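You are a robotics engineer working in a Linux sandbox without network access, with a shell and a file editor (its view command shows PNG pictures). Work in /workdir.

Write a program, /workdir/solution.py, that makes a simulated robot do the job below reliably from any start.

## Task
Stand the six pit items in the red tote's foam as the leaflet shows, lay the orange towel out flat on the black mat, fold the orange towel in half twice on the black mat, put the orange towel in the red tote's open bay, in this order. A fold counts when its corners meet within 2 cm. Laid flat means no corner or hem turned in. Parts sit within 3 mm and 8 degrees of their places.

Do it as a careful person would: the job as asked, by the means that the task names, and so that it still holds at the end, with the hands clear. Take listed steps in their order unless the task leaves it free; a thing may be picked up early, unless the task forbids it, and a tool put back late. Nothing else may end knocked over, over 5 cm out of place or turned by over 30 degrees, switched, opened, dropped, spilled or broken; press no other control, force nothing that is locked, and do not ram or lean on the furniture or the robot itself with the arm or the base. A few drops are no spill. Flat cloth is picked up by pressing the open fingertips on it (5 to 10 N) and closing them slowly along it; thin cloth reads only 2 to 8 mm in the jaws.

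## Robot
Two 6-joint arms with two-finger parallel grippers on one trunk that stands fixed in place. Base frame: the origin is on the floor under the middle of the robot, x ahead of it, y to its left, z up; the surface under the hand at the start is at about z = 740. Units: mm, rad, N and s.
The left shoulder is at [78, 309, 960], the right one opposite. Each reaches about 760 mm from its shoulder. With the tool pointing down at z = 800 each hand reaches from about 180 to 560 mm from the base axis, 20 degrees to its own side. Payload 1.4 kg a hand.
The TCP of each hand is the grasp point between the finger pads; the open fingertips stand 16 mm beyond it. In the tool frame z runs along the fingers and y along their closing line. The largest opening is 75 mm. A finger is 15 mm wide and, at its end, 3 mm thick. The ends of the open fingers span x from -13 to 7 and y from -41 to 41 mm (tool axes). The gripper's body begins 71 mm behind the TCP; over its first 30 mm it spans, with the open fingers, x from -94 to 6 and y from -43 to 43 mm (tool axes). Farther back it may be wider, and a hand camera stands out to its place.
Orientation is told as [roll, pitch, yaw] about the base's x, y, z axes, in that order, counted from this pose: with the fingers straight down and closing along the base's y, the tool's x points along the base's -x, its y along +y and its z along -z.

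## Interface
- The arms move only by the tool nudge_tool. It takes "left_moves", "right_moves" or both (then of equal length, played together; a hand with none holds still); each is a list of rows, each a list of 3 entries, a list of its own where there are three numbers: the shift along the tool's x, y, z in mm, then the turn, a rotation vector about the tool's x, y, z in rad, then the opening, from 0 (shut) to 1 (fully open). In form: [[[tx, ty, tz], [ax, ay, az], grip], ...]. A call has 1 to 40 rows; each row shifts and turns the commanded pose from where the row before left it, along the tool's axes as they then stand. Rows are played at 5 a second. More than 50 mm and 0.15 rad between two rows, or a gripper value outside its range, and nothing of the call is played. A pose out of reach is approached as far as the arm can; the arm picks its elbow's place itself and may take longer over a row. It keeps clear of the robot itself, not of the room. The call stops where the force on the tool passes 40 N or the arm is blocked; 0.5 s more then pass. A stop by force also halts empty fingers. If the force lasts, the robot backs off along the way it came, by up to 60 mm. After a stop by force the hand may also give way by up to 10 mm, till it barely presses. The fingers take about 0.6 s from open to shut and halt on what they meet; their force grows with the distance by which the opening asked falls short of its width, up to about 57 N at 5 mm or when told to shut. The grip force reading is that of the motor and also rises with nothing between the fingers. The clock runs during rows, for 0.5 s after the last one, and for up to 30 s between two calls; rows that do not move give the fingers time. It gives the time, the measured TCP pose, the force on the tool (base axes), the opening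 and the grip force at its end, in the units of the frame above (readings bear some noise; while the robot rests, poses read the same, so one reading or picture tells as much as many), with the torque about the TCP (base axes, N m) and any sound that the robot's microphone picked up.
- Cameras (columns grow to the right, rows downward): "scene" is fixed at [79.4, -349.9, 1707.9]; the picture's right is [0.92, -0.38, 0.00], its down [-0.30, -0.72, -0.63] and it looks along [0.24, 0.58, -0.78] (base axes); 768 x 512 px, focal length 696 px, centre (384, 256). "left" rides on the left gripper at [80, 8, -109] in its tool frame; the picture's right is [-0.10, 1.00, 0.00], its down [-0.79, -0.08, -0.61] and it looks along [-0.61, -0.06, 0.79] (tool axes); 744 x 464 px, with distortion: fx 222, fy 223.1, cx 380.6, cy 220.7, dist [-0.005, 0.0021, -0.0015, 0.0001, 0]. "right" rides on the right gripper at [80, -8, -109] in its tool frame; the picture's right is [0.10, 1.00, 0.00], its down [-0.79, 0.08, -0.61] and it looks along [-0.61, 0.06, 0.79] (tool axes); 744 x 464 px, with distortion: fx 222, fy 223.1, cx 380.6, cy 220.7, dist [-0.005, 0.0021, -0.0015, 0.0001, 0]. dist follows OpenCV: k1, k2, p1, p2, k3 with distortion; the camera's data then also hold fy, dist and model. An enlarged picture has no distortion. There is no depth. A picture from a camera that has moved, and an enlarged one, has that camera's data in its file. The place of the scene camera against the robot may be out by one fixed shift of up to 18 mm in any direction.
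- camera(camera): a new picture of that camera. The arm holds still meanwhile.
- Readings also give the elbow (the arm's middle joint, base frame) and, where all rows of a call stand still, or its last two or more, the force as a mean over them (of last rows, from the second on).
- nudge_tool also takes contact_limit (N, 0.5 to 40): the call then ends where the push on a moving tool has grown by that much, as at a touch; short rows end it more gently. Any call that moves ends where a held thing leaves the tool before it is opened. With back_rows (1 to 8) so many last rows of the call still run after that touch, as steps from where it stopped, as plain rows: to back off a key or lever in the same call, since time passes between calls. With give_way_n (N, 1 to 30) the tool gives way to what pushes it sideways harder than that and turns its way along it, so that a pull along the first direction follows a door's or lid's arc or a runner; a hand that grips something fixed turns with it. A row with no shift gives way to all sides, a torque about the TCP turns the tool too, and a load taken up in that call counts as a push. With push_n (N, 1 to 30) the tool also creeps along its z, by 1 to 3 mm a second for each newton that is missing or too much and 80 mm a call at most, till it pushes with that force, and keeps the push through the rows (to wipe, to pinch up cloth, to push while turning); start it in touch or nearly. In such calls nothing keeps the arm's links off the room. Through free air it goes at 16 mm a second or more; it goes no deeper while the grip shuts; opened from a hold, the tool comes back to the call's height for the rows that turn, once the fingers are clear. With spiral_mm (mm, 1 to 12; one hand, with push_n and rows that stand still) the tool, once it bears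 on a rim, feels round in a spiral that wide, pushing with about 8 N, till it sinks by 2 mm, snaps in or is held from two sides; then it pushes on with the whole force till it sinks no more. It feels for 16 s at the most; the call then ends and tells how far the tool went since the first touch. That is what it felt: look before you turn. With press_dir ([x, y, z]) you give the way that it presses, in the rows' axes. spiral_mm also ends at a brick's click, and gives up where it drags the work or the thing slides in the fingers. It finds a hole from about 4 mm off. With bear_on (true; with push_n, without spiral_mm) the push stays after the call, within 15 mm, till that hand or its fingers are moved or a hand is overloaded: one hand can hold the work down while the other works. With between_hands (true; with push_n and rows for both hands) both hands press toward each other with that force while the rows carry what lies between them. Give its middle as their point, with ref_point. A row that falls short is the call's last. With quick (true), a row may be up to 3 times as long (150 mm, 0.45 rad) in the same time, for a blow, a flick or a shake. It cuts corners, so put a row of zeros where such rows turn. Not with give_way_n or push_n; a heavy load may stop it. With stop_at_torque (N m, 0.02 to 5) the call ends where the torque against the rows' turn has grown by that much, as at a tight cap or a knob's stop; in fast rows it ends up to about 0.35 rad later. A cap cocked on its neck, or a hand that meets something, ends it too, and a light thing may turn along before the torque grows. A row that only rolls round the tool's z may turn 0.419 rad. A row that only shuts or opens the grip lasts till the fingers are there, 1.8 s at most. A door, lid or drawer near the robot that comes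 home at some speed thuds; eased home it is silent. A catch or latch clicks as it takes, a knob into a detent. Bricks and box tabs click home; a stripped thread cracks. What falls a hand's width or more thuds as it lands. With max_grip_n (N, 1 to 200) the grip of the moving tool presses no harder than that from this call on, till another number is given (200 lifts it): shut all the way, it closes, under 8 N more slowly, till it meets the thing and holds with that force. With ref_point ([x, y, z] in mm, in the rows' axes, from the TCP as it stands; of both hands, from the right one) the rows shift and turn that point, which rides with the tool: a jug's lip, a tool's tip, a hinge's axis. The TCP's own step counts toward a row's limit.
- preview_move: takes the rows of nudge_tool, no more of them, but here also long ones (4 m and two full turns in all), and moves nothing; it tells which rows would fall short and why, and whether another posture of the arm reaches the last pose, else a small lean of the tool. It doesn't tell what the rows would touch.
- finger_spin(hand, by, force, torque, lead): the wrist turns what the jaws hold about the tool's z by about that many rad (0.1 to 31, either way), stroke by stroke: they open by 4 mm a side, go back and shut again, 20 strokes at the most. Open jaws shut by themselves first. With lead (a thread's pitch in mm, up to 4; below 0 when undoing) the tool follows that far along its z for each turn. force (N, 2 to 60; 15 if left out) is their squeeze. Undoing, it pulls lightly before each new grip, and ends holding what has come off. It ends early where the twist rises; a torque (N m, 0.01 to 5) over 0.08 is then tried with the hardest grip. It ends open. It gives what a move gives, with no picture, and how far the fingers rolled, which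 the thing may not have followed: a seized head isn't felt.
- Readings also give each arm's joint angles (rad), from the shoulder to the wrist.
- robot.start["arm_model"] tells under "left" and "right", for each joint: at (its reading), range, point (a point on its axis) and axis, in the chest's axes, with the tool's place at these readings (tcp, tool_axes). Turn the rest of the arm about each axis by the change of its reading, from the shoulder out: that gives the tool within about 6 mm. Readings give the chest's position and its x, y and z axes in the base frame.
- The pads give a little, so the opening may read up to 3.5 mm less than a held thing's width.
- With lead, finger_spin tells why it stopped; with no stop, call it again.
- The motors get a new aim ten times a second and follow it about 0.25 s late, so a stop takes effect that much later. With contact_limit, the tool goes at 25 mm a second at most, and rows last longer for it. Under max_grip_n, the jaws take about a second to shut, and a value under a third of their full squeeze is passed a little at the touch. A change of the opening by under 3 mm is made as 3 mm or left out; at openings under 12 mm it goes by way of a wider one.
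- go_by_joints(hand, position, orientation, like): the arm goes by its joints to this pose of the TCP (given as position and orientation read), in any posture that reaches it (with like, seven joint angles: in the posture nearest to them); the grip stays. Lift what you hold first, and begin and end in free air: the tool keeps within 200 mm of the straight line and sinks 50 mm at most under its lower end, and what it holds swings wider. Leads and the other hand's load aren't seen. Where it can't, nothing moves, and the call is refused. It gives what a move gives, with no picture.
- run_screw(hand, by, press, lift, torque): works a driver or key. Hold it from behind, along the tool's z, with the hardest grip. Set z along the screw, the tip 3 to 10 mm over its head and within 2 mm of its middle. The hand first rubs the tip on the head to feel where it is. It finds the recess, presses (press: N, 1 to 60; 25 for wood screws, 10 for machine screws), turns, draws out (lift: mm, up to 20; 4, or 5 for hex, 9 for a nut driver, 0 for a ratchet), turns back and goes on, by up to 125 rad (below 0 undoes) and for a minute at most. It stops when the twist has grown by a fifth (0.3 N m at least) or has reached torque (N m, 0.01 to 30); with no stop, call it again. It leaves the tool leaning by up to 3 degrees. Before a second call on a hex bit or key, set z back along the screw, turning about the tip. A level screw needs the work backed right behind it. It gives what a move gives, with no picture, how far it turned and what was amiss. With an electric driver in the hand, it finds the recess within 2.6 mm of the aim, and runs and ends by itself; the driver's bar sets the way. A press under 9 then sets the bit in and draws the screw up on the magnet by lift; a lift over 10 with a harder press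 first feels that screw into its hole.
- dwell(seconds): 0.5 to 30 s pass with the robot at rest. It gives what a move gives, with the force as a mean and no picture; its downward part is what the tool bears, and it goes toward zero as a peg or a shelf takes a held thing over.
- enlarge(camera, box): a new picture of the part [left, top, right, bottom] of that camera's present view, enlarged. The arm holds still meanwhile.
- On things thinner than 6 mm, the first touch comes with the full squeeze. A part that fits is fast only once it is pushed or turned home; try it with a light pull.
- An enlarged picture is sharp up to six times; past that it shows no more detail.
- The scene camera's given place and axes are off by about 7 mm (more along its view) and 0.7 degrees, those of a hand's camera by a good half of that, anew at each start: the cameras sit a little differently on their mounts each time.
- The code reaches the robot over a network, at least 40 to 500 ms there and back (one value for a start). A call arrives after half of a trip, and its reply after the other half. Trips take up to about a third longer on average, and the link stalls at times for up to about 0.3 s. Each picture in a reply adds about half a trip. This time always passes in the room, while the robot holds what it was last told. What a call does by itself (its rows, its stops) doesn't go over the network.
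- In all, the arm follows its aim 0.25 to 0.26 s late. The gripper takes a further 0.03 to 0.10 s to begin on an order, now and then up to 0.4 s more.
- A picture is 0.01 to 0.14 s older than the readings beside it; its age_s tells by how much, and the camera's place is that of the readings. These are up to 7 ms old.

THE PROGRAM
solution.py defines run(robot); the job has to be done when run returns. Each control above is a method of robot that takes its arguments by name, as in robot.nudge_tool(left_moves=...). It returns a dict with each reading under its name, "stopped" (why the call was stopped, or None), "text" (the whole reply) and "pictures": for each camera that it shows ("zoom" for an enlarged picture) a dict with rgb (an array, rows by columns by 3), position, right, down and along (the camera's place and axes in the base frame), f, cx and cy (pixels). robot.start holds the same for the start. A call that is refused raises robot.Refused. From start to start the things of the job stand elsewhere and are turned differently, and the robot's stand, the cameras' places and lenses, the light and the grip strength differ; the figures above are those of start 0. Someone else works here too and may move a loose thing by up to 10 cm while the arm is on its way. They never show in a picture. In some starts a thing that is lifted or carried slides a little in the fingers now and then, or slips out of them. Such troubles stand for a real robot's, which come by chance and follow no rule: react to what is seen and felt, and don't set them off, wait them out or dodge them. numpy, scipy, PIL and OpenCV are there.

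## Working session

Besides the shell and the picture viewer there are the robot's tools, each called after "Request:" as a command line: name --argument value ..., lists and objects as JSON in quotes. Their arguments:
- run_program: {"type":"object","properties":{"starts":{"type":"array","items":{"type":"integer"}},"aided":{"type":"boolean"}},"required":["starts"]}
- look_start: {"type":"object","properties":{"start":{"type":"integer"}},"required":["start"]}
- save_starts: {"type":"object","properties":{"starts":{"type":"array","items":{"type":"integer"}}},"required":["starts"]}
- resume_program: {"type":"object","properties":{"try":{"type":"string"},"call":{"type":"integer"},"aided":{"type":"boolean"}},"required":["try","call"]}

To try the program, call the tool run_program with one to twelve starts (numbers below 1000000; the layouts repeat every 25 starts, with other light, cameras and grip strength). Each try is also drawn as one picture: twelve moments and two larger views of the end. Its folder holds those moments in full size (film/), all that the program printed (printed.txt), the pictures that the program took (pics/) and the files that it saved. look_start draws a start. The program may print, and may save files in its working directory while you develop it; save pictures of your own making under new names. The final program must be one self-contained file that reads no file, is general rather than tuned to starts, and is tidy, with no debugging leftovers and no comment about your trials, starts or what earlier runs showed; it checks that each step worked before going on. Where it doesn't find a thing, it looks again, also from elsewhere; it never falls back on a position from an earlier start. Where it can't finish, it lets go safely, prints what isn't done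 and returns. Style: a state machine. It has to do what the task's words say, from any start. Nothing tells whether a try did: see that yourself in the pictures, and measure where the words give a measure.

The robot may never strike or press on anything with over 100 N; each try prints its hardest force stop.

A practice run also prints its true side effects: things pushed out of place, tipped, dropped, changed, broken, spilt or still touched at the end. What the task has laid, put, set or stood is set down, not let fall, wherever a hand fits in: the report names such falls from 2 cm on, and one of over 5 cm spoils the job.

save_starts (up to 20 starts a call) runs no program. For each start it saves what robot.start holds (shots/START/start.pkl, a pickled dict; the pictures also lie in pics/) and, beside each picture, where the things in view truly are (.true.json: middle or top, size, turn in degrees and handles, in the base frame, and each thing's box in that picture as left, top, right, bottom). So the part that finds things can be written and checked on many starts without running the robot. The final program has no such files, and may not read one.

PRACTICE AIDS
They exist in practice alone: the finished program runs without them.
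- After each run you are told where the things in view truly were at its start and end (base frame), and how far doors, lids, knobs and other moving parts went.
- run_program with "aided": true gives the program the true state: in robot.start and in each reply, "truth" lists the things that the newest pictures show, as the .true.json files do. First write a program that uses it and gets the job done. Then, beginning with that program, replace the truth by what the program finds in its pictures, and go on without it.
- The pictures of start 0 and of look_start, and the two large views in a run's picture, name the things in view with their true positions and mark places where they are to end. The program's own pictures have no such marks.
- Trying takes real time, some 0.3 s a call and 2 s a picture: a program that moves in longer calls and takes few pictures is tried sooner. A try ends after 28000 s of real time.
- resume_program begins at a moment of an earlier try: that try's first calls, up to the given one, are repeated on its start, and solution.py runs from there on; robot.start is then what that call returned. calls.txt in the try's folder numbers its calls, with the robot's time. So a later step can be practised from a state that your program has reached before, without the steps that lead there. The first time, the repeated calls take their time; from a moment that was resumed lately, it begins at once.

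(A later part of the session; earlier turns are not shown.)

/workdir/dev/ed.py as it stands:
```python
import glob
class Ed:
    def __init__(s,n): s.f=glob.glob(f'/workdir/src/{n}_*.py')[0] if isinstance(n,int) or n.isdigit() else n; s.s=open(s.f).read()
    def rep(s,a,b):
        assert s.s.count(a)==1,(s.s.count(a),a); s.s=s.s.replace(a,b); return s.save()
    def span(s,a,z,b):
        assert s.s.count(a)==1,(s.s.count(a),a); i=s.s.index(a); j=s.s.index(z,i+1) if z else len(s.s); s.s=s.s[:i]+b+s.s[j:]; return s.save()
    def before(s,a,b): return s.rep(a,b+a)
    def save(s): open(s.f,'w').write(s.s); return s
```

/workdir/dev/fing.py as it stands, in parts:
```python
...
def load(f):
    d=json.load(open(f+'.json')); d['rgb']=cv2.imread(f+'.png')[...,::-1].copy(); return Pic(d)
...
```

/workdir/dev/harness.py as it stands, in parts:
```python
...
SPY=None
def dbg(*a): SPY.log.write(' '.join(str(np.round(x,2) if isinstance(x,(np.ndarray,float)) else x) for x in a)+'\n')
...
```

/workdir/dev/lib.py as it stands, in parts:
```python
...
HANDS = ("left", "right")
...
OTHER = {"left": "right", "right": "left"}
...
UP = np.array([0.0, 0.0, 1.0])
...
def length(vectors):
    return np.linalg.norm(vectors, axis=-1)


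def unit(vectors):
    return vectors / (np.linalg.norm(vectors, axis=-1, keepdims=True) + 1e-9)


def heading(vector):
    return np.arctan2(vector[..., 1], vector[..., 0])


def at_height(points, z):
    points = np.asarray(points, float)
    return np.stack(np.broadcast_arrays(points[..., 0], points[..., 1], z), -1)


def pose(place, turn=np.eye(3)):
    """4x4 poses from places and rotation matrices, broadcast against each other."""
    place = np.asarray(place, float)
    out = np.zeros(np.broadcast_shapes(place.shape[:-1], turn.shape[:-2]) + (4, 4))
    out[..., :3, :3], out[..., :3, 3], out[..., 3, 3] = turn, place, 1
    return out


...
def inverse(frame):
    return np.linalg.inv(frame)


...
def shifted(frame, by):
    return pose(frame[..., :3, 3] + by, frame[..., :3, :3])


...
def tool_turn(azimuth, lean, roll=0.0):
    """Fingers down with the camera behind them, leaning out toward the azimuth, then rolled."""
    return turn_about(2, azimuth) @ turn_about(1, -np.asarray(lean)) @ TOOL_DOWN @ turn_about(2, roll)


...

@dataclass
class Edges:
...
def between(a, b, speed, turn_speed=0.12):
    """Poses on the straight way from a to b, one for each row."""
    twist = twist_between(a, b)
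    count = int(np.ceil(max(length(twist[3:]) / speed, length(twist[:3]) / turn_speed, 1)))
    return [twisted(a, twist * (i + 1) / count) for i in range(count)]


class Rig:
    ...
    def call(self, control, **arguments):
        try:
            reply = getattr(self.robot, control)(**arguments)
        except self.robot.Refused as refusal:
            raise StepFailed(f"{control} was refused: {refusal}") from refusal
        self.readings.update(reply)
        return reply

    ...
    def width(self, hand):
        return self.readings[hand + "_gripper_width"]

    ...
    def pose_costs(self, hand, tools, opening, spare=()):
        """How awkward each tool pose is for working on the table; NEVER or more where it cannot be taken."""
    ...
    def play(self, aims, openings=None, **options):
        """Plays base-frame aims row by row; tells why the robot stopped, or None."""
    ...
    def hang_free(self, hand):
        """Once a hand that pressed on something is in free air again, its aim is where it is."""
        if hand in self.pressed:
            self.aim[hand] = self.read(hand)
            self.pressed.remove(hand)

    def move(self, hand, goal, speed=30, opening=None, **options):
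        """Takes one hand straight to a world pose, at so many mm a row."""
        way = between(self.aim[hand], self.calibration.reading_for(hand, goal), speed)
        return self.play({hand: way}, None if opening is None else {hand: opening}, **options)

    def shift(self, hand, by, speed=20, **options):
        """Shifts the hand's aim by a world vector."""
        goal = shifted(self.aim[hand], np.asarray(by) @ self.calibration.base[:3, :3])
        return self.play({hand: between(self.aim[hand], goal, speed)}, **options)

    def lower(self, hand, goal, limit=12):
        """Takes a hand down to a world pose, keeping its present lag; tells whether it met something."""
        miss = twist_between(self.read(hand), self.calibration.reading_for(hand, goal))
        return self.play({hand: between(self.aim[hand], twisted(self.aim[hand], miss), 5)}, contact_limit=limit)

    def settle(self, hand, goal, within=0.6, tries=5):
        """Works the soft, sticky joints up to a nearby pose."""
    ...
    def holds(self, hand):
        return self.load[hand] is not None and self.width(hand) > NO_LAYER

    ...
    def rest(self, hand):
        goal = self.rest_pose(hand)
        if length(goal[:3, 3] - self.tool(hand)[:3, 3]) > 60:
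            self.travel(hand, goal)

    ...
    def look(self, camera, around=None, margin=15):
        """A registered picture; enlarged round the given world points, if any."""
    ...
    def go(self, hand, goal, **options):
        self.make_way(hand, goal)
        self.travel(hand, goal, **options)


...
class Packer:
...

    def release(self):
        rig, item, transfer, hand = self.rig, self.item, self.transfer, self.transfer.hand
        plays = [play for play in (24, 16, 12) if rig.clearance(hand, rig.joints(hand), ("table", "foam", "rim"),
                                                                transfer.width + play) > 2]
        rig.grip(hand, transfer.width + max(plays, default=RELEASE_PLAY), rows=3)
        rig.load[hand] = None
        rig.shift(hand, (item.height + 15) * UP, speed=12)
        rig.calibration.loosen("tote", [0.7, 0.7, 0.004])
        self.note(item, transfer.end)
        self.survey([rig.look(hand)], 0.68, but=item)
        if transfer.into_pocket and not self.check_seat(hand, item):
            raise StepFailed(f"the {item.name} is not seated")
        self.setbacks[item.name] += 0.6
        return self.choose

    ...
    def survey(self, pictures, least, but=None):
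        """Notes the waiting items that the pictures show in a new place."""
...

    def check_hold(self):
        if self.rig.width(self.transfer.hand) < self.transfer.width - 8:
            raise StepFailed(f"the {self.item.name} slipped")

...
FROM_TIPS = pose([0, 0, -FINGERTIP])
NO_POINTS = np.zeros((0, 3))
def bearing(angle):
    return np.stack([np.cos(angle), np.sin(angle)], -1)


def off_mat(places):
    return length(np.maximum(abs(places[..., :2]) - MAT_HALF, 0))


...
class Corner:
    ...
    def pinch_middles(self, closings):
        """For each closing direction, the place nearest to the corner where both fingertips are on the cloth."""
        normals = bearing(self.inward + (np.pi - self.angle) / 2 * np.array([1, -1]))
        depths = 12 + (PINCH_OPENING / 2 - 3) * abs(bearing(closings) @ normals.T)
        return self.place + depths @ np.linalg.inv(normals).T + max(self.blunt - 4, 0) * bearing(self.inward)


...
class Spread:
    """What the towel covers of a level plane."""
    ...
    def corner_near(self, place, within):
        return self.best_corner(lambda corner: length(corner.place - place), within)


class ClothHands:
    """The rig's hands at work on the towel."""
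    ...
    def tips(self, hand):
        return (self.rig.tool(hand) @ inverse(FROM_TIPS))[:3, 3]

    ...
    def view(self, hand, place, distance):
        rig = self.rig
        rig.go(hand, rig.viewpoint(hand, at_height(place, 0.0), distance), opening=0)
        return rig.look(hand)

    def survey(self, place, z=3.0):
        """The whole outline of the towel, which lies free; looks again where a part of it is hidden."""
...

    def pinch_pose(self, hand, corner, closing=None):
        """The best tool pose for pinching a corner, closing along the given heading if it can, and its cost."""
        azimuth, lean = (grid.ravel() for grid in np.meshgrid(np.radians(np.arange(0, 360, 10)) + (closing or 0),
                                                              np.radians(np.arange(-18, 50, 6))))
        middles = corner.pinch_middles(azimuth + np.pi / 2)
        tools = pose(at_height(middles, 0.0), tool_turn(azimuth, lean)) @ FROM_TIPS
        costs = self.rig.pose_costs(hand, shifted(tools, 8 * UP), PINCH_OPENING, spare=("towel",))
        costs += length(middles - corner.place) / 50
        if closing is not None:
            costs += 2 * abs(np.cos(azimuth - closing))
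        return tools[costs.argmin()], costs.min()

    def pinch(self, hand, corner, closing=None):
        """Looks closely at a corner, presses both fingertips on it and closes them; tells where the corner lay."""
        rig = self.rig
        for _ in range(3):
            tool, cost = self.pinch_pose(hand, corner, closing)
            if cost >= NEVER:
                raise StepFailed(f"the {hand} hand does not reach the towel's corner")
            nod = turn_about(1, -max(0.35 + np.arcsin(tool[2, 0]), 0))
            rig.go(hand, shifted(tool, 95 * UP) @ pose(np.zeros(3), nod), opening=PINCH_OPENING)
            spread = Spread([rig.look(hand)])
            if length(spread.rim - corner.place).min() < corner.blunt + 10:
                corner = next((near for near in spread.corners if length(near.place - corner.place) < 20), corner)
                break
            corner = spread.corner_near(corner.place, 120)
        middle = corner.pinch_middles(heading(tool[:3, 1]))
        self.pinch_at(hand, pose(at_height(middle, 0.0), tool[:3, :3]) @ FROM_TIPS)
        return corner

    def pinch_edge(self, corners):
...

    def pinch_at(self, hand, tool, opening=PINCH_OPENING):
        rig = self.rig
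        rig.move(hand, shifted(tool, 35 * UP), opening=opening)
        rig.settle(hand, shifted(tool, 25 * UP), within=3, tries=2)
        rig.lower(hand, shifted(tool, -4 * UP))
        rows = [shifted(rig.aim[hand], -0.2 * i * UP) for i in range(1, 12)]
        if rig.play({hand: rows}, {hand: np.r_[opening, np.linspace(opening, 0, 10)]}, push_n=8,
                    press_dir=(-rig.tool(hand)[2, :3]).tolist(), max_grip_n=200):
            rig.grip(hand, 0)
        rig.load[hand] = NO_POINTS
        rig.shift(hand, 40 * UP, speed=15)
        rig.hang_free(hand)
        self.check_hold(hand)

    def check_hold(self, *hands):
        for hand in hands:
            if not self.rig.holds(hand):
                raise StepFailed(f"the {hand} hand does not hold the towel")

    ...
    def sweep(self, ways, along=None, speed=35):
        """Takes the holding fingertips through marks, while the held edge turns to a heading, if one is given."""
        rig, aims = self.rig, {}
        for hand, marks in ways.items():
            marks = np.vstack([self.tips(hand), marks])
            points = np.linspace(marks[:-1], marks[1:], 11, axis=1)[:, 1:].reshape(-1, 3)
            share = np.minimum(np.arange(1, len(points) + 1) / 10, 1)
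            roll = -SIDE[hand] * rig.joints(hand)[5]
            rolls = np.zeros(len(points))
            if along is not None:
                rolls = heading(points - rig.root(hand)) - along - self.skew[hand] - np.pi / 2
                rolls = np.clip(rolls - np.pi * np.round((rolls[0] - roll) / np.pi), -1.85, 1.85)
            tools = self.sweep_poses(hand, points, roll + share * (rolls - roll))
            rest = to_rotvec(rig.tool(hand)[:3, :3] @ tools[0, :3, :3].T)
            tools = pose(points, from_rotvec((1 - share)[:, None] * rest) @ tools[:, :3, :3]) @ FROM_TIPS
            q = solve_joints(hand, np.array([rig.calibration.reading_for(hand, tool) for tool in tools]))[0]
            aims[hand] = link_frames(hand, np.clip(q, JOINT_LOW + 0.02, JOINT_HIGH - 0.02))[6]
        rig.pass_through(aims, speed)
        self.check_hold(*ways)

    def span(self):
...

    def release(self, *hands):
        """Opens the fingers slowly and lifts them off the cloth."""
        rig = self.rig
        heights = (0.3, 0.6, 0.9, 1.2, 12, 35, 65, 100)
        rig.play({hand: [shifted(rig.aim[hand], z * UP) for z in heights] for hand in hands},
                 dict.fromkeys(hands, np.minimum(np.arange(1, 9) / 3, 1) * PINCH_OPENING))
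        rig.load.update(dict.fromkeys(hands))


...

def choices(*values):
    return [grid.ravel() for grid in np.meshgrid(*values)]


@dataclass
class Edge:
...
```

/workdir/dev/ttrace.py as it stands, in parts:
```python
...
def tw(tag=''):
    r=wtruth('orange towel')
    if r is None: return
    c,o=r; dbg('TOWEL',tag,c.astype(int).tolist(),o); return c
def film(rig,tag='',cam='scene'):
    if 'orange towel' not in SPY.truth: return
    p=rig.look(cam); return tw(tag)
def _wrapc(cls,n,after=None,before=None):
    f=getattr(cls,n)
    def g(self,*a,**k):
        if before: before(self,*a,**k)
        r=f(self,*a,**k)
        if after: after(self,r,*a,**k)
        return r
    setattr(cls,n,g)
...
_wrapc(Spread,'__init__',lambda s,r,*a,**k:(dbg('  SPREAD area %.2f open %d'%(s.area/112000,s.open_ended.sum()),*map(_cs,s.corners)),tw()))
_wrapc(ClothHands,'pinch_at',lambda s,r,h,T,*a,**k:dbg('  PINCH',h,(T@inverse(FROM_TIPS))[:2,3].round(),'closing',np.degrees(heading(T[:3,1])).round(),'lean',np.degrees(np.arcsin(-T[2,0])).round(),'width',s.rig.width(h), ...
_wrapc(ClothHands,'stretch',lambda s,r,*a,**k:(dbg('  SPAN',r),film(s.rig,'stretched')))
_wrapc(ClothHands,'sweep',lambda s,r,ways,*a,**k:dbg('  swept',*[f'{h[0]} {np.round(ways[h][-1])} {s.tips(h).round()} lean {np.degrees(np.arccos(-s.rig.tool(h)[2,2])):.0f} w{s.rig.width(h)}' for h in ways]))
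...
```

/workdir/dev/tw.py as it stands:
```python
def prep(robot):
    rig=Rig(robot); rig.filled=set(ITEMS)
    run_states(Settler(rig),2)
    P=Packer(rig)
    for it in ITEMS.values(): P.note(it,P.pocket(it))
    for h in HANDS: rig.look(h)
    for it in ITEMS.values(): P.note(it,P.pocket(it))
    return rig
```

View /tmp/m.png

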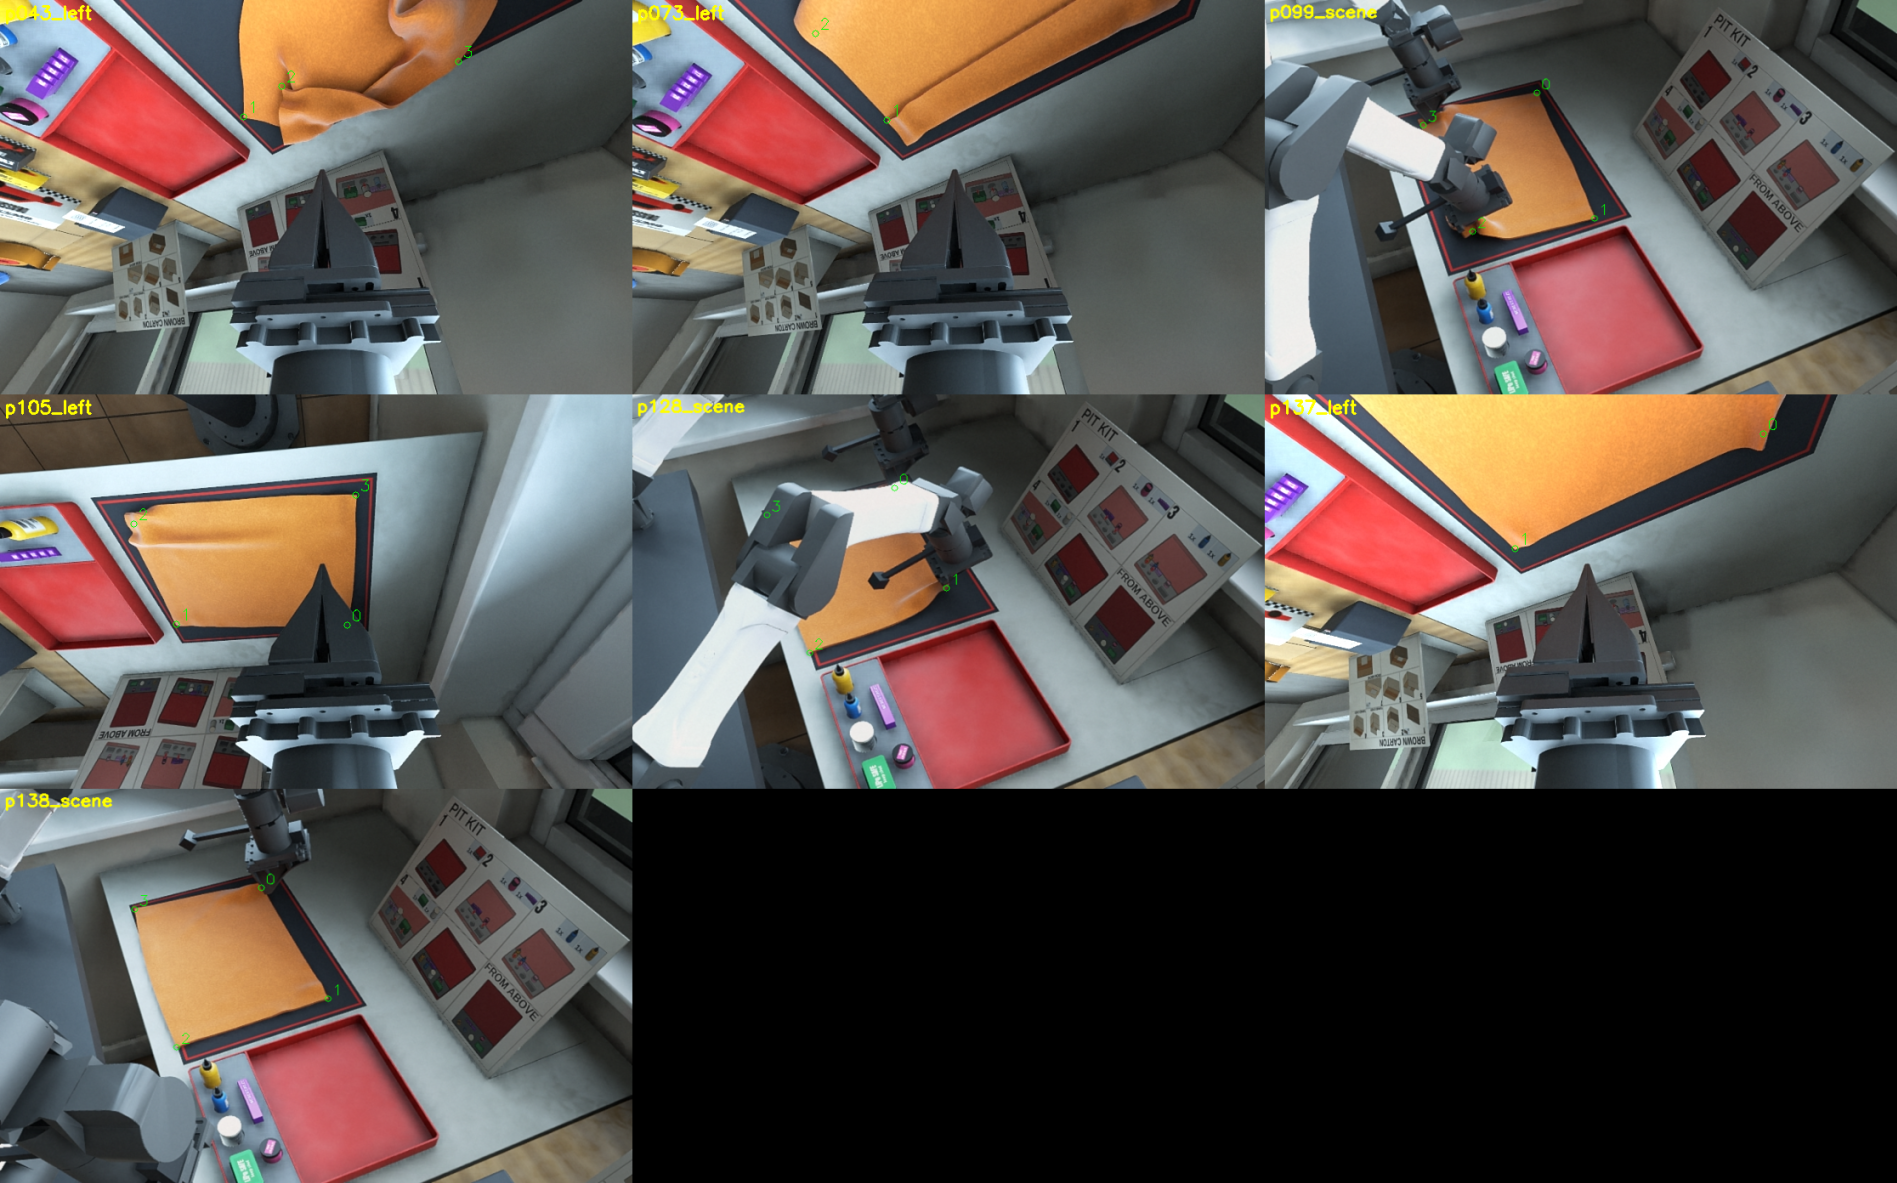

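```bash
cd /workdir/dev; cat show.py; cat > crop.py <<'E'
import sys,pickle,cv2,numpy as np
ims=[]
for a in sys.argv[1:]:
    f,x,y,r=a.split(','); x,y,r=int(x),int(y),int(r)
    d=pickle.load(open(f'/workdir/runs/{f}.pkl','rb')); im=cv2.imdecode(d['rgb'],1)[...,::-1]
    im=cv2.copyMakeBorder(im,r,r,r,r,0)[y:y+2*r,x:x+2*r]
    ims.append(cv2.resize(im,(450,450),interpolation=cv2.INTER_CUBIC))
cv2.imwrite('/tmp/m.png',np.hstack(ims))
E
python3 crop.py 028_start2/p105_left,175,160,50 028_start2/p137_left,585,50,50 028_start2/p137_left,300,165,50 028_start2/p073_left,320,140,70; grep -n "" ../runs/028_start2/calls.txt | tail -4; grep -B2 -A2 "fell short" ../runs/028_start2/log.txt | cut -c1-330
```

```text
import sys,glob,re
from off import *
def show(run,pat='',cols=3,scale=0.6,marks=True):
    ims=[]
    for f in sorted(glob.glob(f'/workdir/runs/{run}*/p*.pkl')):
        if not re.search(pat,f.split('/')[-1]): continue
        p=loadpic(f); im=bgr(p)
        if marks and 'orange towel' in p.d['truth'] and 'black mat' in p.d['truth']:
            for i,u in enumerate(p.project(wt(p.d['truth'],'orange towel'))):
                cv2.circle(im,np.int32(u).tolist(),4,(0,255,0),1); cv2.putText(im,str(i),np.int32(u+[5,-5]).tolist(),0,0.6,(0,255,0),1)
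        cv2.putText(im,f.split('/')[-1][:-4],(5,22),0,0.7,(0,255,255),2); ims.append(im)
    mont(ims,cols,'/tmp/m.png',scale); print(len(ims))
if __name__=='__main__':
    a=sys.argv; show(a[1],a[2] if len(a)>2 else '',int(a[3]) if len(a)>3 else 3,float(a[4]) if len(a)>4 else 0.6)
369:369 790.1 s camera
370:370 793.2 s nudge_tool
371:371 793.8 s camera
372:372 794.8 s camera
STATE inspect   call 129 real 729
  [130] nudge_tool rx16 p[532.6, -22.8, 886.1] F[-2.1, -1.0, 0.1] w50.6 g0.1  t=779.6 real=1.3  ["right hand out of reach, approached as far as the arm can: row 1 (row 1: the arm can't take that pose from this posture; short by 21.0 mm and 0.017 rad)"]
Setback: the right arm fell short (None).
STATE recover   call 130 real 730
STATE inspect   call 130 real 730
```

View /tmp/m.png

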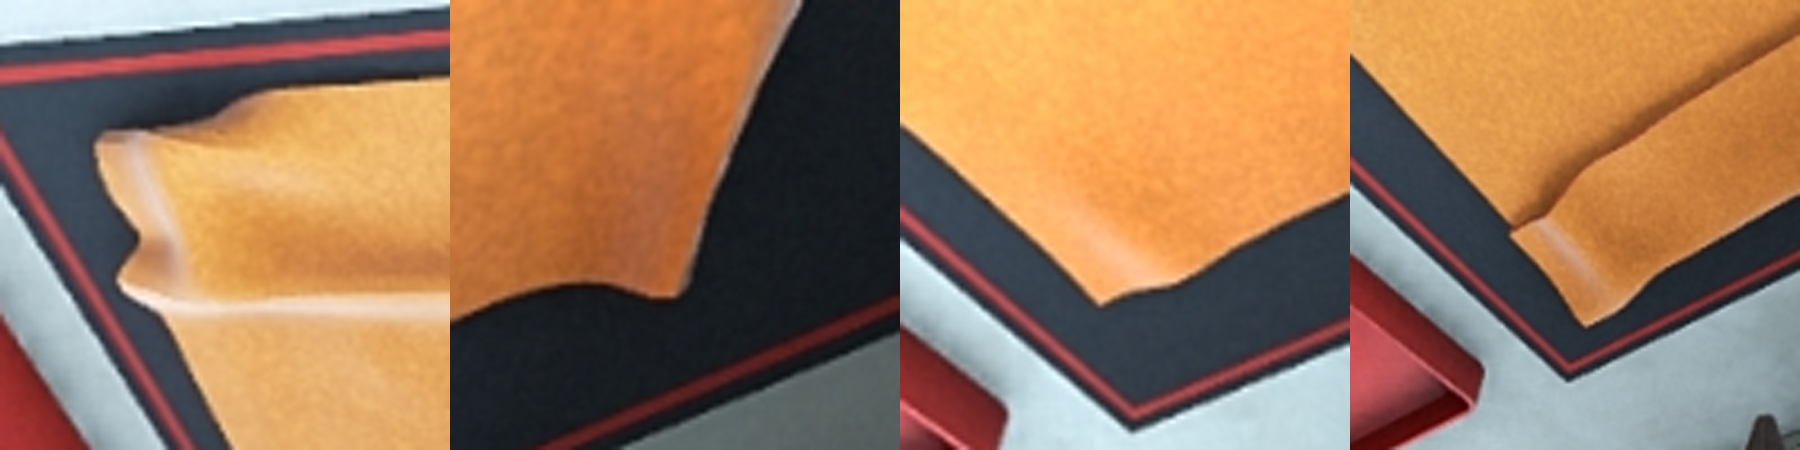

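```bash
cd /workdir/dev; cat > e_.py <<'E'
from ed import Ed
e=Ed(45)
e.rep("PINCH_OPENING = 50.0\n","PINCH_OPENING, PINCH_MARGIN = 50.0, 12.0\n")
e.rep("depths = 12 + (PINCH_OPENING / 2 - 3) * abs(","depths = 12 + (PINCH_OPENING / 2 - 15 + PINCH_MARGIN) * abs(")
E
python3 e_.py
cat > e10.py <<'E'
def closeup(C,h,place,tag):
    rig=C.rig
    p=C.view(h,place,230); c=tw(tag)
    rig.look(h,at_height(place+np.array([[-60,-60],[60,60],[-60,60],[60,-60]]),0.))
    dbg('   SIDES',[int(length(c[i]-c[(i+1)%4])) for i in range(4)])
    return p
def trial(C,h,place,opening,margin,closing,mode):
    global PINCH_OPENING,PINCH_MARGIN
    PINCH_OPENING,PINCH_MARGIN=opening,margin
    rig=C.rig; dbg('TRIAL',h,opening,margin,closing,mode,'call',SPY.n,'real %.0f'%(time.time()-SPY.t0))
    corner=Spread([C.view(h,place,260)]).corner_near(place,60)
    tool,cost=C.pinch_pose(h,corner,np.radians(closing))
    rig.go(h,shifted(tool,80*UP),opening=opening)
    try: C.pinch_at(h,tool,opening)
    except StepFailed as f:
        dbg('FAILED',f); rig.load[h]=None; closeup(C,h,corner.place,'after'); return
    inward=at_height(bearing(corner.inward),0.)
    rig.move(h,shifted(tool,90*UP+20*inward)); rig.call('dwell',seconds=2); film(rig,'lifted',h)
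    rig.move(h,shifted(tool,30*UP),speed=15); rig.settle(h,shifted(tool,25*UP),within=3,tries=2)
    if mode=='air':
        C.release(h)
    else:
        rig.lower(h,shifted(tool,-1*UP),limit=6)
        rows=[shifted(rig.aim[h],-0.1*i*UP) for i in range(1,12)]
        rig.play({h:rows},{h:np.r_[0,0,np.linspace(0,opening+10,9)]},push_n=mode,press_dir=(-rig.tool(h)[2,:3]).tolist())
        film(rig,'opened',h)
        rig.load[h]=None; rig.shift(h,70*UP,speed=15); rig.hang_free(h)
    closeup(C,h,corner.place,'after')
@harness
def run(robot):
    rig=prep(robot); C=ClothHands(rig)
    L,R=np.array([-156,206.]),np.array([-165,-193.])
    for a in [('left',L,50,22,90,4),('right',R,34,12,90,'air'),('left',L,34,18,90,4),('right',R,50,12,135,'air'),('left',L,26,12,90,'air'),('right',R,50,40,90,'air')]:
        trial(C,*a)
E
python3 build.py tw.py ttrace.py e10.py
```

```text
(no output)
```

Request:
resume_program --try "028_start2" --call 372 --aided true

```text
start 2: the program ran to its end; ended at 923 s after 70 calls; force stops 0; side effects: none; picture: runs/029_start2/film.png
truly, at the start (base frame, mm): yellow oil bottle middle [331.0, 49.0, 781.0], turned -98.0 degrees; blue cleaner bottle middle [533.0, 77.0, 778.0], turned 140.0 degrees; clear wheel tube middle [435.0, 94.0, 766.0], turned -50.0 degrees; green battery tin middle [536.0, 157.0, 759.0], turned -40.0 degrees; purple step gauge middle [372.0, 60.0, 756.0], turned -88.0 degrees; pink grease pot middle [284.0, -58.0, 759.0], turned 54.0 degrees; orange towel middle [460.0, 268.0, 768.0], its own corners [[373.0, 310.0, 745.0], [477.0, 198.0, 745.0], [396.0, 250.0, 769.0], [551.0, 367.0, 746.0]], 22% lying open; black mat top [435.0, 160.0, 742.0], turned -90.0 degrees; red tote's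 open bay top [471.0, -230.0, 744.0], turned -90.0 degrees; red tote middle [425.0, -230.0, 754.0], turned -90.0 degrees
truly, at the end (base frame, mm): yellow oil bottle middle [303.0, -137.0, 793.0], turned -127.0 degrees; blue cleaner bottle middle [303.0, -187.0, 790.0], turned 108.0 degrees; clear wheel tube middle [302.0, -241.0, 778.0], turned -66.0 degrees; green battery tin middle [303.0, -307.0, 771.0], turned 90.0 degrees; purple step gauge middle [345.0, -194.0, 768.0], turned -90.0 degrees; pink grease pot middle [344.0, -288.0, 771.0], turned 54.0 degrees; orange towel middle [390.0, 182.0, 745.0], its own corners [[528.0, 373.0, 748.0], [514.0, -24.0, 745.0], [238.0, 2.0, 743.0], [262.0, 376.0, 748.0]], 98% lying open; black mat top [435.0, 160.0, 742.0], turned -90.0 degrees; red tote's open bay top [469.0, -229.0, 744.0], turned -90.0 degrees; red tote middle [423.0, -229.0, 754.0], turned -90.0 degrees
^^^^^^^^^^^^
  File "solution.py", line 1823, in best_corner
    raise StepFailed("the towel shows no corner where one is needed")
<run_path>.StepFailed: the towel shows no corner where one is needed
real 240 s
```

```bash
cd /workdir/dev; ./T 029 | grep -v "swept\|SPREAD\|TOWEL \["; ls ../runs/029_start2/*.pkl | xargs -n1 basename | tr '\n' ' '
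```

```text
== /workdir/runs/029_start2/log.txt
STATE begin call 0 real 0
STATE look_at_fingers call 3 real 9
TRIAL left 50 22 90 4 call 7 real 20
 PINCH left [-146 161] closing 90.0 lean -0.0 width 4.2 tips [-152 159 29]
TOWEL lifted [[101,183,3],[94,-184,3],[-182,-161,1],[-141,167,61]] 0.88
TOWEL opened [[102,181,6],[94,-184,3],[-182,-162,1],[-150,214,4]] 0.95
TOWEL after [[102,181,5],[94,-184,3],[-182,-162,1],[-162,216,7]] 0.96
 SIDES [365,276,378,266]
TRIAL right 34 12 90 air call 27 real 98
 PINCH right [-167 -136] closing 90.0 lean -0.0 width 3.5 tips [-168 -135 41]
TOWEL lifted [[103,206,6],[72,-189,3],[-169,-124,79],[-168,211,6]] 0.92
TOWEL before release [[103,206,7],[80,-190,3],[-181,-139,19],[-168,211,6]] 0.96
TOWEL after [[103,206,7],[80,-190,3],[-189,-171,1],[-168,211,6]] 0.98
 SIDES [396,269,382,271]
TRIAL left 34 18 90 4 call 47 real 169
 PINCH left [-155 179] closing 90.0 lean -0.0 width 4.0 tips [-159 180 29]
TOWEL lifted [[83,213,5],[79,-184,3],[-197,-158,1],[-155,174,74]] 0.92
TOWEL opened [[93,213,6],[79,-184,3],[-197,-158,1],[-168,212,4]] 0.97
TOWEL after [[93,213,6],[79,-184,3],[-197,-158,1],[-173,216,6]] 0.98
 SIDES [397,277,374,266]
TRIAL right 50 12 135 air call 68 real 236
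Traceback (most recent call last):
 File "solution.py",line 2246,in run
 try: fn(SPY)
 File "solution.py",line 2328,in run
 trial(C,*a)
 File "solution.py",line 2305,in trial
 corner=Spread([C.view(h,place,260)]).corner_near(place,60)
 File "solution.py",line 1827,in corner_near
 return self.best_corner(lambda corner: length(corner.place - place),within)
 File "solution.py",line 1823,in best_corner
 raise StepFailed("the towel shows no corner where one is needed")
<run_path>.StepFailed: the towel shows no corner where one is needed
p003_left.pkl p003_right.pkl p003_scene.pkl p004_left.pkl p005_right.pkl p006_left.pkl p007_right.pkl p009_left.pkl p018_left.pkl p023_left.pkl p026_left.pkl p027_left.pkl p029_right.pkl p039_right.pkl p043_scene.pkl p046_right.pkl p047_right.pkl p049_left.pkl p059_left.pkl p064_left.pkl p067_left.pkl p068_left.pkl p070_right.pkl 
```

```bash
cd /workdir/dev; python3 show.py 029_start2 'p(018|023|026|027|039|046|047|059|067|068)' 4 0.65
```

```text
10
```

View /tmp/m.png

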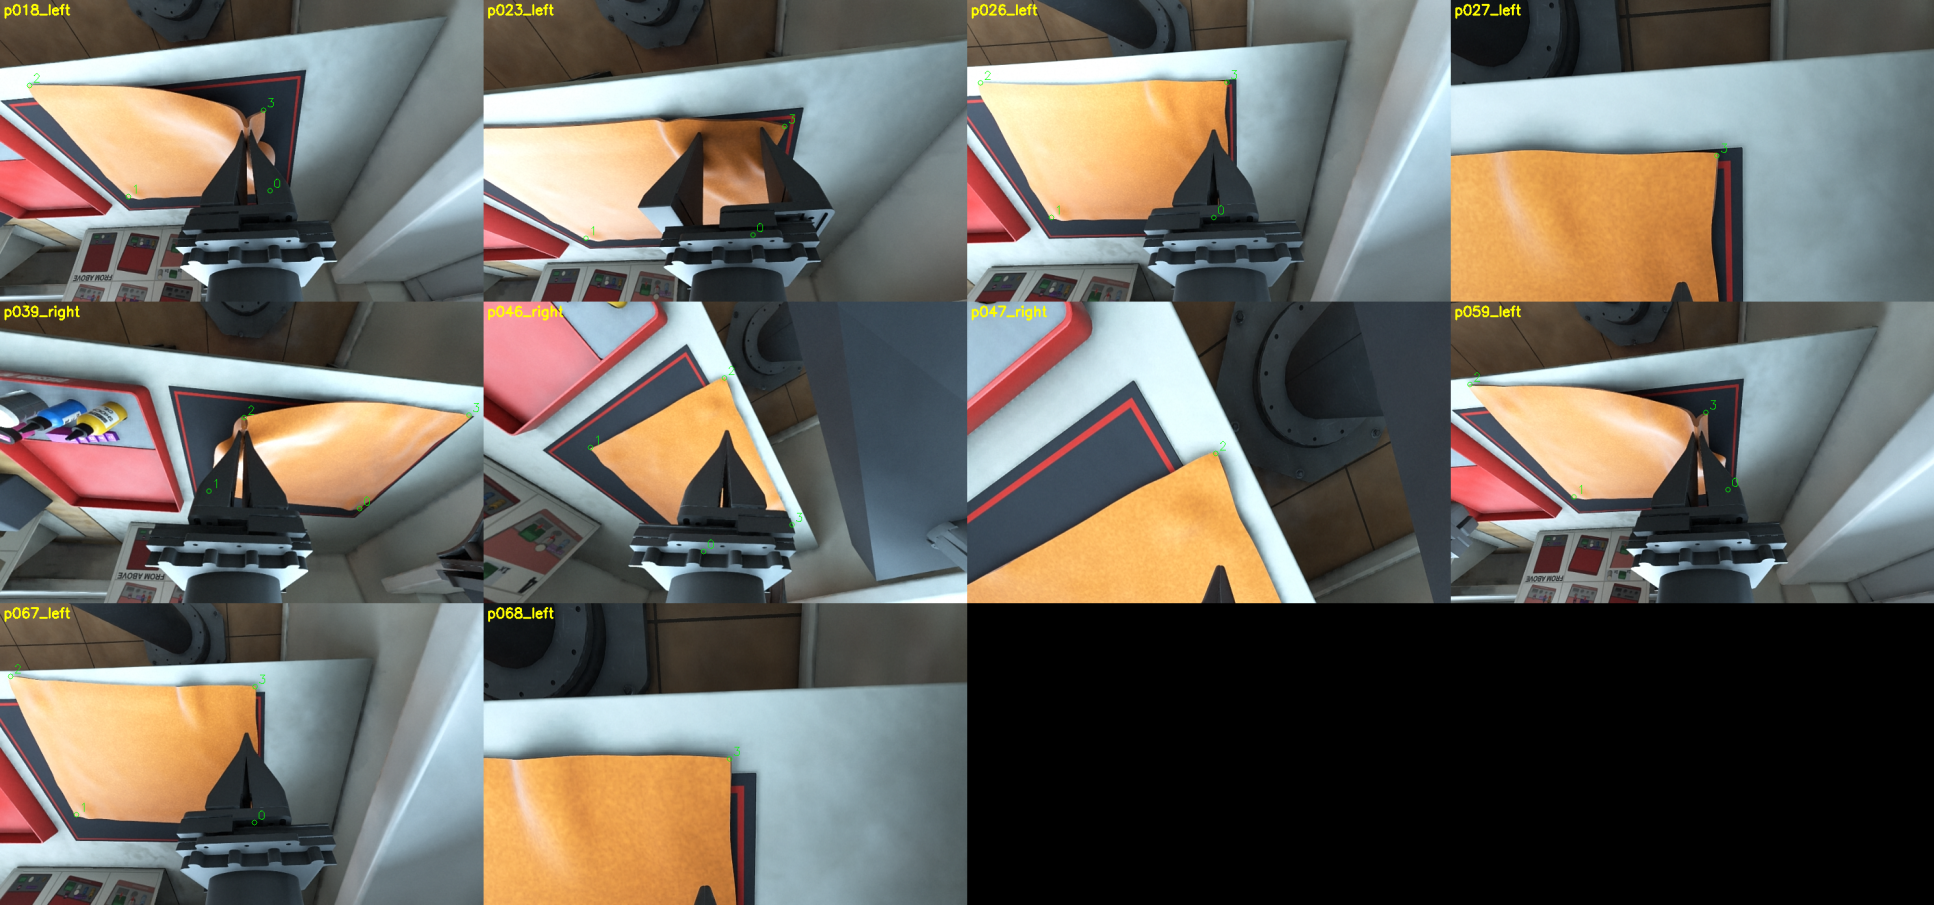

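```bash
cd /workdir/dev; cat > e_.py <<'E'
from ed import Ed
e=Ed(45)
e.rep("PINCH_OPENING, PINCH_MARGIN = 50.0, 12.0\n","PINCH_OPENING = 36.0\n")
e.rep("depths = 12 + (PINCH_OPENING / 2 - 15 + PINCH_MARGIN) * abs(","depths = 13 + (PINCH_OPENING / 2 - 2) * abs(")
e.span("    def pinch_pose(self","    def pinch(self",'''    def pinch_pose(self, hand, spot, closing=None, insist=2):
        """The best tool pose for pinching a corner or a place, closing along the given heading if it can, and its cost."""
        azimuth, lean = choices(np.radians(np.arange(0, 360, 10)) + (closing or 0), np.radians(np.arange(-18, 50, 6)))
        middles = spot.pinch_middles(azimuth + np.pi / 2) if isinstance(spot, Corner) else spot
        tools = pose(at_height(middles, 0.0), tool_turn(azimuth, lean)) @ FROM_TIPS
        costs = self.rig.pose_costs(hand, shifted(tools, 8 * UP), PINCH_OPENING, spare=("towel",))
        if closing is not None:
            costs += insist * abs(np.cos(azimuth - closing))
        return tools[costs.argmin()], costs.min()

''')
e.rep("self.pinch_at(hand, pose(at_height(middle, 0.0), tool[:3, :3]) @ FROM_TIPS)\n        return corner\n","self.pinch_at({hand: pose(at_height(middle, 0.0), tool[:3, :3]) @ FROM_TIPS})\n")
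e.rep("closes them; tells where the corner lay.","closes them.")
e.span("    def pinch_at(self","    def check_hold",'''    def pinch_at(self, tools, opening=PINCH_OPENING, push=8):
        """Presses the open fingertips of one hand or both on the cloth, closes them and lifts the pleat a little."""
        rig = self.rig
        for hand, tool in tools.items():
            rig.move(hand, shifted(tool, 40 * UP), opening=opening)
            rig.settle(hand, shifted(tool, 28 * UP), within=1.5, tries=3)
            rig.lower(hand, shifted(tool, -4 * UP))
        down = unit(sum(-rig.tool(hand)[2, :3] for hand in tools))
        if rig.play({hand: [shifted(rig.aim[hand], -0.2 * i * UP) for i in range(1, 12)] for hand in tools},
                    dict.fromkeys(tools, np.r_[opening, np.linspace(opening, 0, 10)]),
                    push_n=push, press_dir=down.tolist(), max_grip_n=200):
            rig.play({hand: [rig.aim[hand]] for hand in tools}, dict.fromkeys(tools, 0))
        rig.play({hand: between(rig.aim[hand], shifted(rig.aim[hand], 45 * UP), 15) for hand in tools})
        for hand in tools:
            rig.load[hand] = NO_POINTS
            rig.hang_free(hand)
        self.check_hold(*tools)

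''')
e.span("    def release(self",None,'''    def release(self, *hands):
        """Opens the fingers slowly and lifts them off the cloth."""
        rig = self.rig
        rig.play({hand: [shifted(rig.aim[hand], z * UP) for z in (0.3, 0.6, 0.9, 1.2, 12, 30)] for hand in hands},
                 dict.fromkeys(hands, (12, 24, 36, 48, 48, 48)))
        rig.load.update(dict.fromkeys(hands))
        self.sweep({hand: [self.tips(hand) + 70 * UP] for hand in hands})
''')
e.rep("""            rolls = np.zeros(len(points))
""","""            rolls = np.full(len(points), roll)
""")
e.rep("        self.check_hold(*ways)\n","        self.check_holds()\n")
e.rep("        self.check_hold(*tools)\n","        self.check_holds()\n")
e.rep("""    def check_hold(self, *hands):
        for hand in hands:
            if not self.rig.holds(hand):""","""    def check_holds(self):
        for hand in HANDS:
            if self.rig.load[hand] is not None and not self.rig.holds(hand):""")
e.before("def off_mat","""def choices(*values):
    return [grid.ravel() for grid in np.meshgrid(*values)]


""")
Ed(50).span("def choices","@dataclass","")
t=Ed('/workdir/dev/ttrace.py')
t.span("_wrapc(ClothHands,'pinch_at'","_wrapc(ClothHands,'stretch'","""_wrapc(ClothHands,'pinch_at',lambda s,r,ts,*a,**k:[dbg('  PINCH',h,(T@inverse(FROM_TIPS))[:2,3].round(),'closing',np.degrees(heading(T[:3,1])).round(),'lean',np.degrees(np.arcsin(-T[2,0])).round(),'width',s.rig.width(h),'tips',s.tips(h).round()) for h,T in ts.items()])
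""")
E
python3 e_.py
cat > e11.py <<'E'
def gaps(tag):
    c=tw(tag); dbg('   DIST',{f'{i}{j}':int(length(c[i]-c[j])) for i,j in itertools.combinations(range(4),2)},'call',SPY.n,'real %.0f'%(time.time()-SPY.t0)); return c
def drape(C,places,along,half,toward,opening=36,shift=0):
    rig=C.rig; tools={}
    for h,p in places.items():
        tools[h],cost=C.pinch_pose(h,p,along+np.pi/2,insist=10); rig.go(h,shifted(tools[h],80*UP),opening=opening); rig.look(h)
        C.skew[h]=np.pi/2
    C.pinch_at(tools,opening)
    if len(places)==1: rig.rest(OTHER[h])
    def m(*steps): return {h:[at_height(p+(s+shift)*bearing(toward),z) for s,z in steps] for h,p in places.items()}
    C.sweep(m((-shift,half*0.8),(0,half+15)),along,speed=15); rig.call('dwell',seconds=1); film(rig,'hanging'); film(rig,'hanging',h)
    C.sweep(m((10,half-18),(45,half-35),(half*0.75,half*0.45),(half+15,28)),along,speed=12); film(rig,'laid',h)
    C.release(*places)
@harness
def run(robot):
    rig=prep(robot); C=ClothHands(rig)
    C.survey(np.zeros(2)); c=gaps('flat')[:,:2]
    along=heading(c[3]-c[2]); away=along-np.pi/2
    drape(C,{'left':c[3]+140*bearing(away)-30*bearing(along),'right':c[2]+140*bearing(away)+30*bearing(along)},along,140,away+np.pi,shift=-90)
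    C.survey(np.zeros(2)); c=gaps('fold1')[:,:2]
    mid=c.mean(0)-68*bearing(away)
    drape(C,{'left':mid},away,200,along,opening=46,shift=-100)
    C.survey(np.zeros(2)); c=gaps('fold2'); film(rig,'end')
E
python3 build.py tw.py ttrace.py e11.py
```

```text
(no output)
```

Request:
resume_program --try "028_start2" --call 372 --aided true

```text
start 2: the program ran to its end; ended at 928 s after 61 calls; force stops 0; side effects: none; picture: runs/030_start2/film.png
truly, at the start (base frame, mm): yellow oil bottle middle [331.0, 49.0, 781.0], turned -98.0 degrees; blue cleaner bottle middle [533.0, 77.0, 778.0], turned 140.0 degrees; clear wheel tube middle [435.0, 94.0, 766.0], turned -50.0 degrees; green battery tin middle [536.0, 157.0, 759.0], turned -40.0 degrees; purple step gauge middle [372.0, 60.0, 756.0], turned -88.0 degrees; pink grease pot middle [284.0, -58.0, 759.0], turned 54.0 degrees; orange towel middle [460.0, 268.0, 768.0], its own corners [[373.0, 310.0, 745.0], [477.0, 198.0, 745.0], [396.0, 250.0, 769.0], [551.0, 367.0, 746.0]], 22% lying open; black mat top [435.0, 160.0, 742.0], turned -90.0 degrees; red tote's open bay top [471.0, -230.0, 744.0], turned -90.0 degrees; red tote middle [425.0, -230.0, 754.0], turned -90.0 degrees
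truly, at the end (base frame, mm): yellow oil bottle middle [303.0, -137.0, 793.0], turned -127.0 degrees; blue cleaner bottle middle [303.0, -187.0, 790.0], turned 108.0 degrees; clear wheel tube middle [302.0, -241.0, 778.0], turned -66.0 degrees; green battery tin middle [303.0, -307.0, 771.0], turned 90.0 degrees; purple step gauge middle [345.0, -194.0, 768.0], turned -90.0 degrees; pink grease pot middle [344.0, -288.0, 771.0], turned 54.0 degrees; orange towel middle [409.0, 206.0, 754.0], its own corners [[495.0, 135.0, 745.0], [454.0, 91.0, 754.0], [439.0, 94.0, 749.0], [455.0, 101.0, 745.0]], 29% lying open; black mat top [435.0, 160.0, 742.0], turned -90.0 degrees; red tote's open bay top [469.0, -229.0, 744.0], turned -90.0 degrees; black motor box middle [340.0, -470.0, 758.0], turned 7.0 degrees; yellow wheel box middle [348.0, -545.0, 755.0], turned -4.0 degrees; red tote middle [423.0, -229.0, 754.0], turned -90.0 degrees; shipping label middle [508.0, -505.0, 815.0], turned -90.0 degrees; white shell box middle [395.0, -630.0, 774.0], turned 0.0 degrees; label feeder middle [546.0, -505.0, 777.0], turned -90.0 degrees
real 288 s
```

```bash
cd /workdir/dev; ./T 030 | grep -v "TOWEL \["; ls ../runs/030_start2/*.pkl | xargs -n1 basename | tr '\n' ' '; python3 show.py 030_start2 'p0[3-9]' 4 0.62
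```

```text
== /workdir/runs/030_start2/log.txt
STATE begin call 0 real 0
STATE look_at_fingers call 3 real 9
 SPREAD area 0.91 open 259 (-163,-197 a95 b2) (138,157 a47 b1) (106,-192 a104 b0)
 SPREAD area 0.96 open 29 (-164,-197 a93 b2) (-158,207 a86 b0) (137,157 a48 b1) (106,-192 a104 b0)
 SPREAD area 0.96 open 0 (-164,-197 a91 b3) (-158,207 a86 b0) (121,163 a75 b2) (107,-192 a101 b1)
TOWEL flat [[110,166,5],[108,-191,3],[-165,-193,3],[-156,206,3]] 0.99
 DIST {'01': 357,'02': 452,'03': 268,'12': 273,'13': 476,'23': 399} call 13 real 33
 PINCH left [-17 173] closing 179.0 lean -0.0 width 4.4 tips [-15 169 40]
 PINCH right [ -24 -166] closing 179.0 lean -0.0 width 5.1 tips [ -22 -167 42]
 swept l [ 73 171 155] [ 74 171 166] lean 7 w4.4 r [ 66 -168 155] [ 62 -166 168] lean 19 w4.8
TOWEL hanging [[83,201,49],[69,-187,46],[64,-192,47],[69,198,46]] 0.13
TOWEL hanging [[84,201,49],[70,-187,46],[65,-192,47],[69,198,46]] 0.13
 swept l [-82 174 28] [-79 174 30] lean 6 w4.4 r [ -89 -165 28] [ -88 -162 33] lean 13 w4.8
TOWEL laid [[39,203,7],[28,-194,6],[11,-195,3],[22,197,3]] 0.48
TOWEL before release [[39,203,7],[28,-194,6],[11,-195,3],[22,197,3]] 0.48
 swept l [-80 175 129] [-78 177 129] lean 6 w48.4 r [ -93 -169 129] [ -95 -170 130] lean 12 w48.0
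 SPREAD area 0.49 open 0 (-88,-184 a129 b1) (-97,206 a81 b5) (44,204 a93 b1) (30,-198 a102 b1)
TOWEL fold1 [[40,203,8],[28,-194,6],[12,-195,3],[23,197,3]] 0.51
 DIST {'01': 397,'02': 399,'03': 18,'12': 16,'13': 391,'23': 392} call 41 real 167
 PINCH left [-42 4] closing 89.0 lean -0.0 width 8.1 tips [-49 5 20]
 swept l [-44 -96 215] [-43 -91 224] lean 13 w7.9
TOWEL hanging [[61,-60,61],[39,-122,53],[22,-112,42],[36,-82,44]] 0.08
TOWEL hanging [[63,-61,62],[39,-119,53],[22,-109,41],[37,-82,44]] 0.08
 swept l [-40 119 28] [-32 117 40] lean 7 w7.9
TOWEL laid [[60,-25,3],[18,-69,12],[4,-66,7],[20,-59,3]] 0.27
TOWEL before release [[60,-25,3],[18,-69,12],[4,-66,7],[20,-59,3]] 0.27
 swept l [-38 117 130] [-38 118 132] lean 6 w47.7
 SPREAD area 0.28 open 0 (-115,-48 a87 b3) (-74,151 a85 b3) (75,144 a83 b6) (63,-18 a122 b1) (25,-73 a102 b1)
TOWEL fold2 [[60,-25,3],[19,-69,12],[4,-66,7],[20,-59,3]] 0.29
 DIST {'01': 60,'02': 69,'03': 52,'12': 16,'13': 13,'23': 17} call 60 real 286
TOWEL end [[60,-25,3],[19,-69,12],[4,-66,7],[20,-59,3]] 0.29
p003_left.pkl p003_right.pkl p003_scene.pkl p004_left.pkl p005_right.pkl p006_left.pkl p007_right.pkl p009_left.pkl p011_left.pkl p013_left.pkl p015_left.pkl p017_right.pkl p032_scene.pkl p033_right.pkl p035_right.pkl p036_scene.pkl p041_left.pkl p043_left.pkl p052_scene.pkl p053_left.pkl p055_left.pkl p056_scene.pkl p060_left.pkl p061_scene.pkl 12
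```

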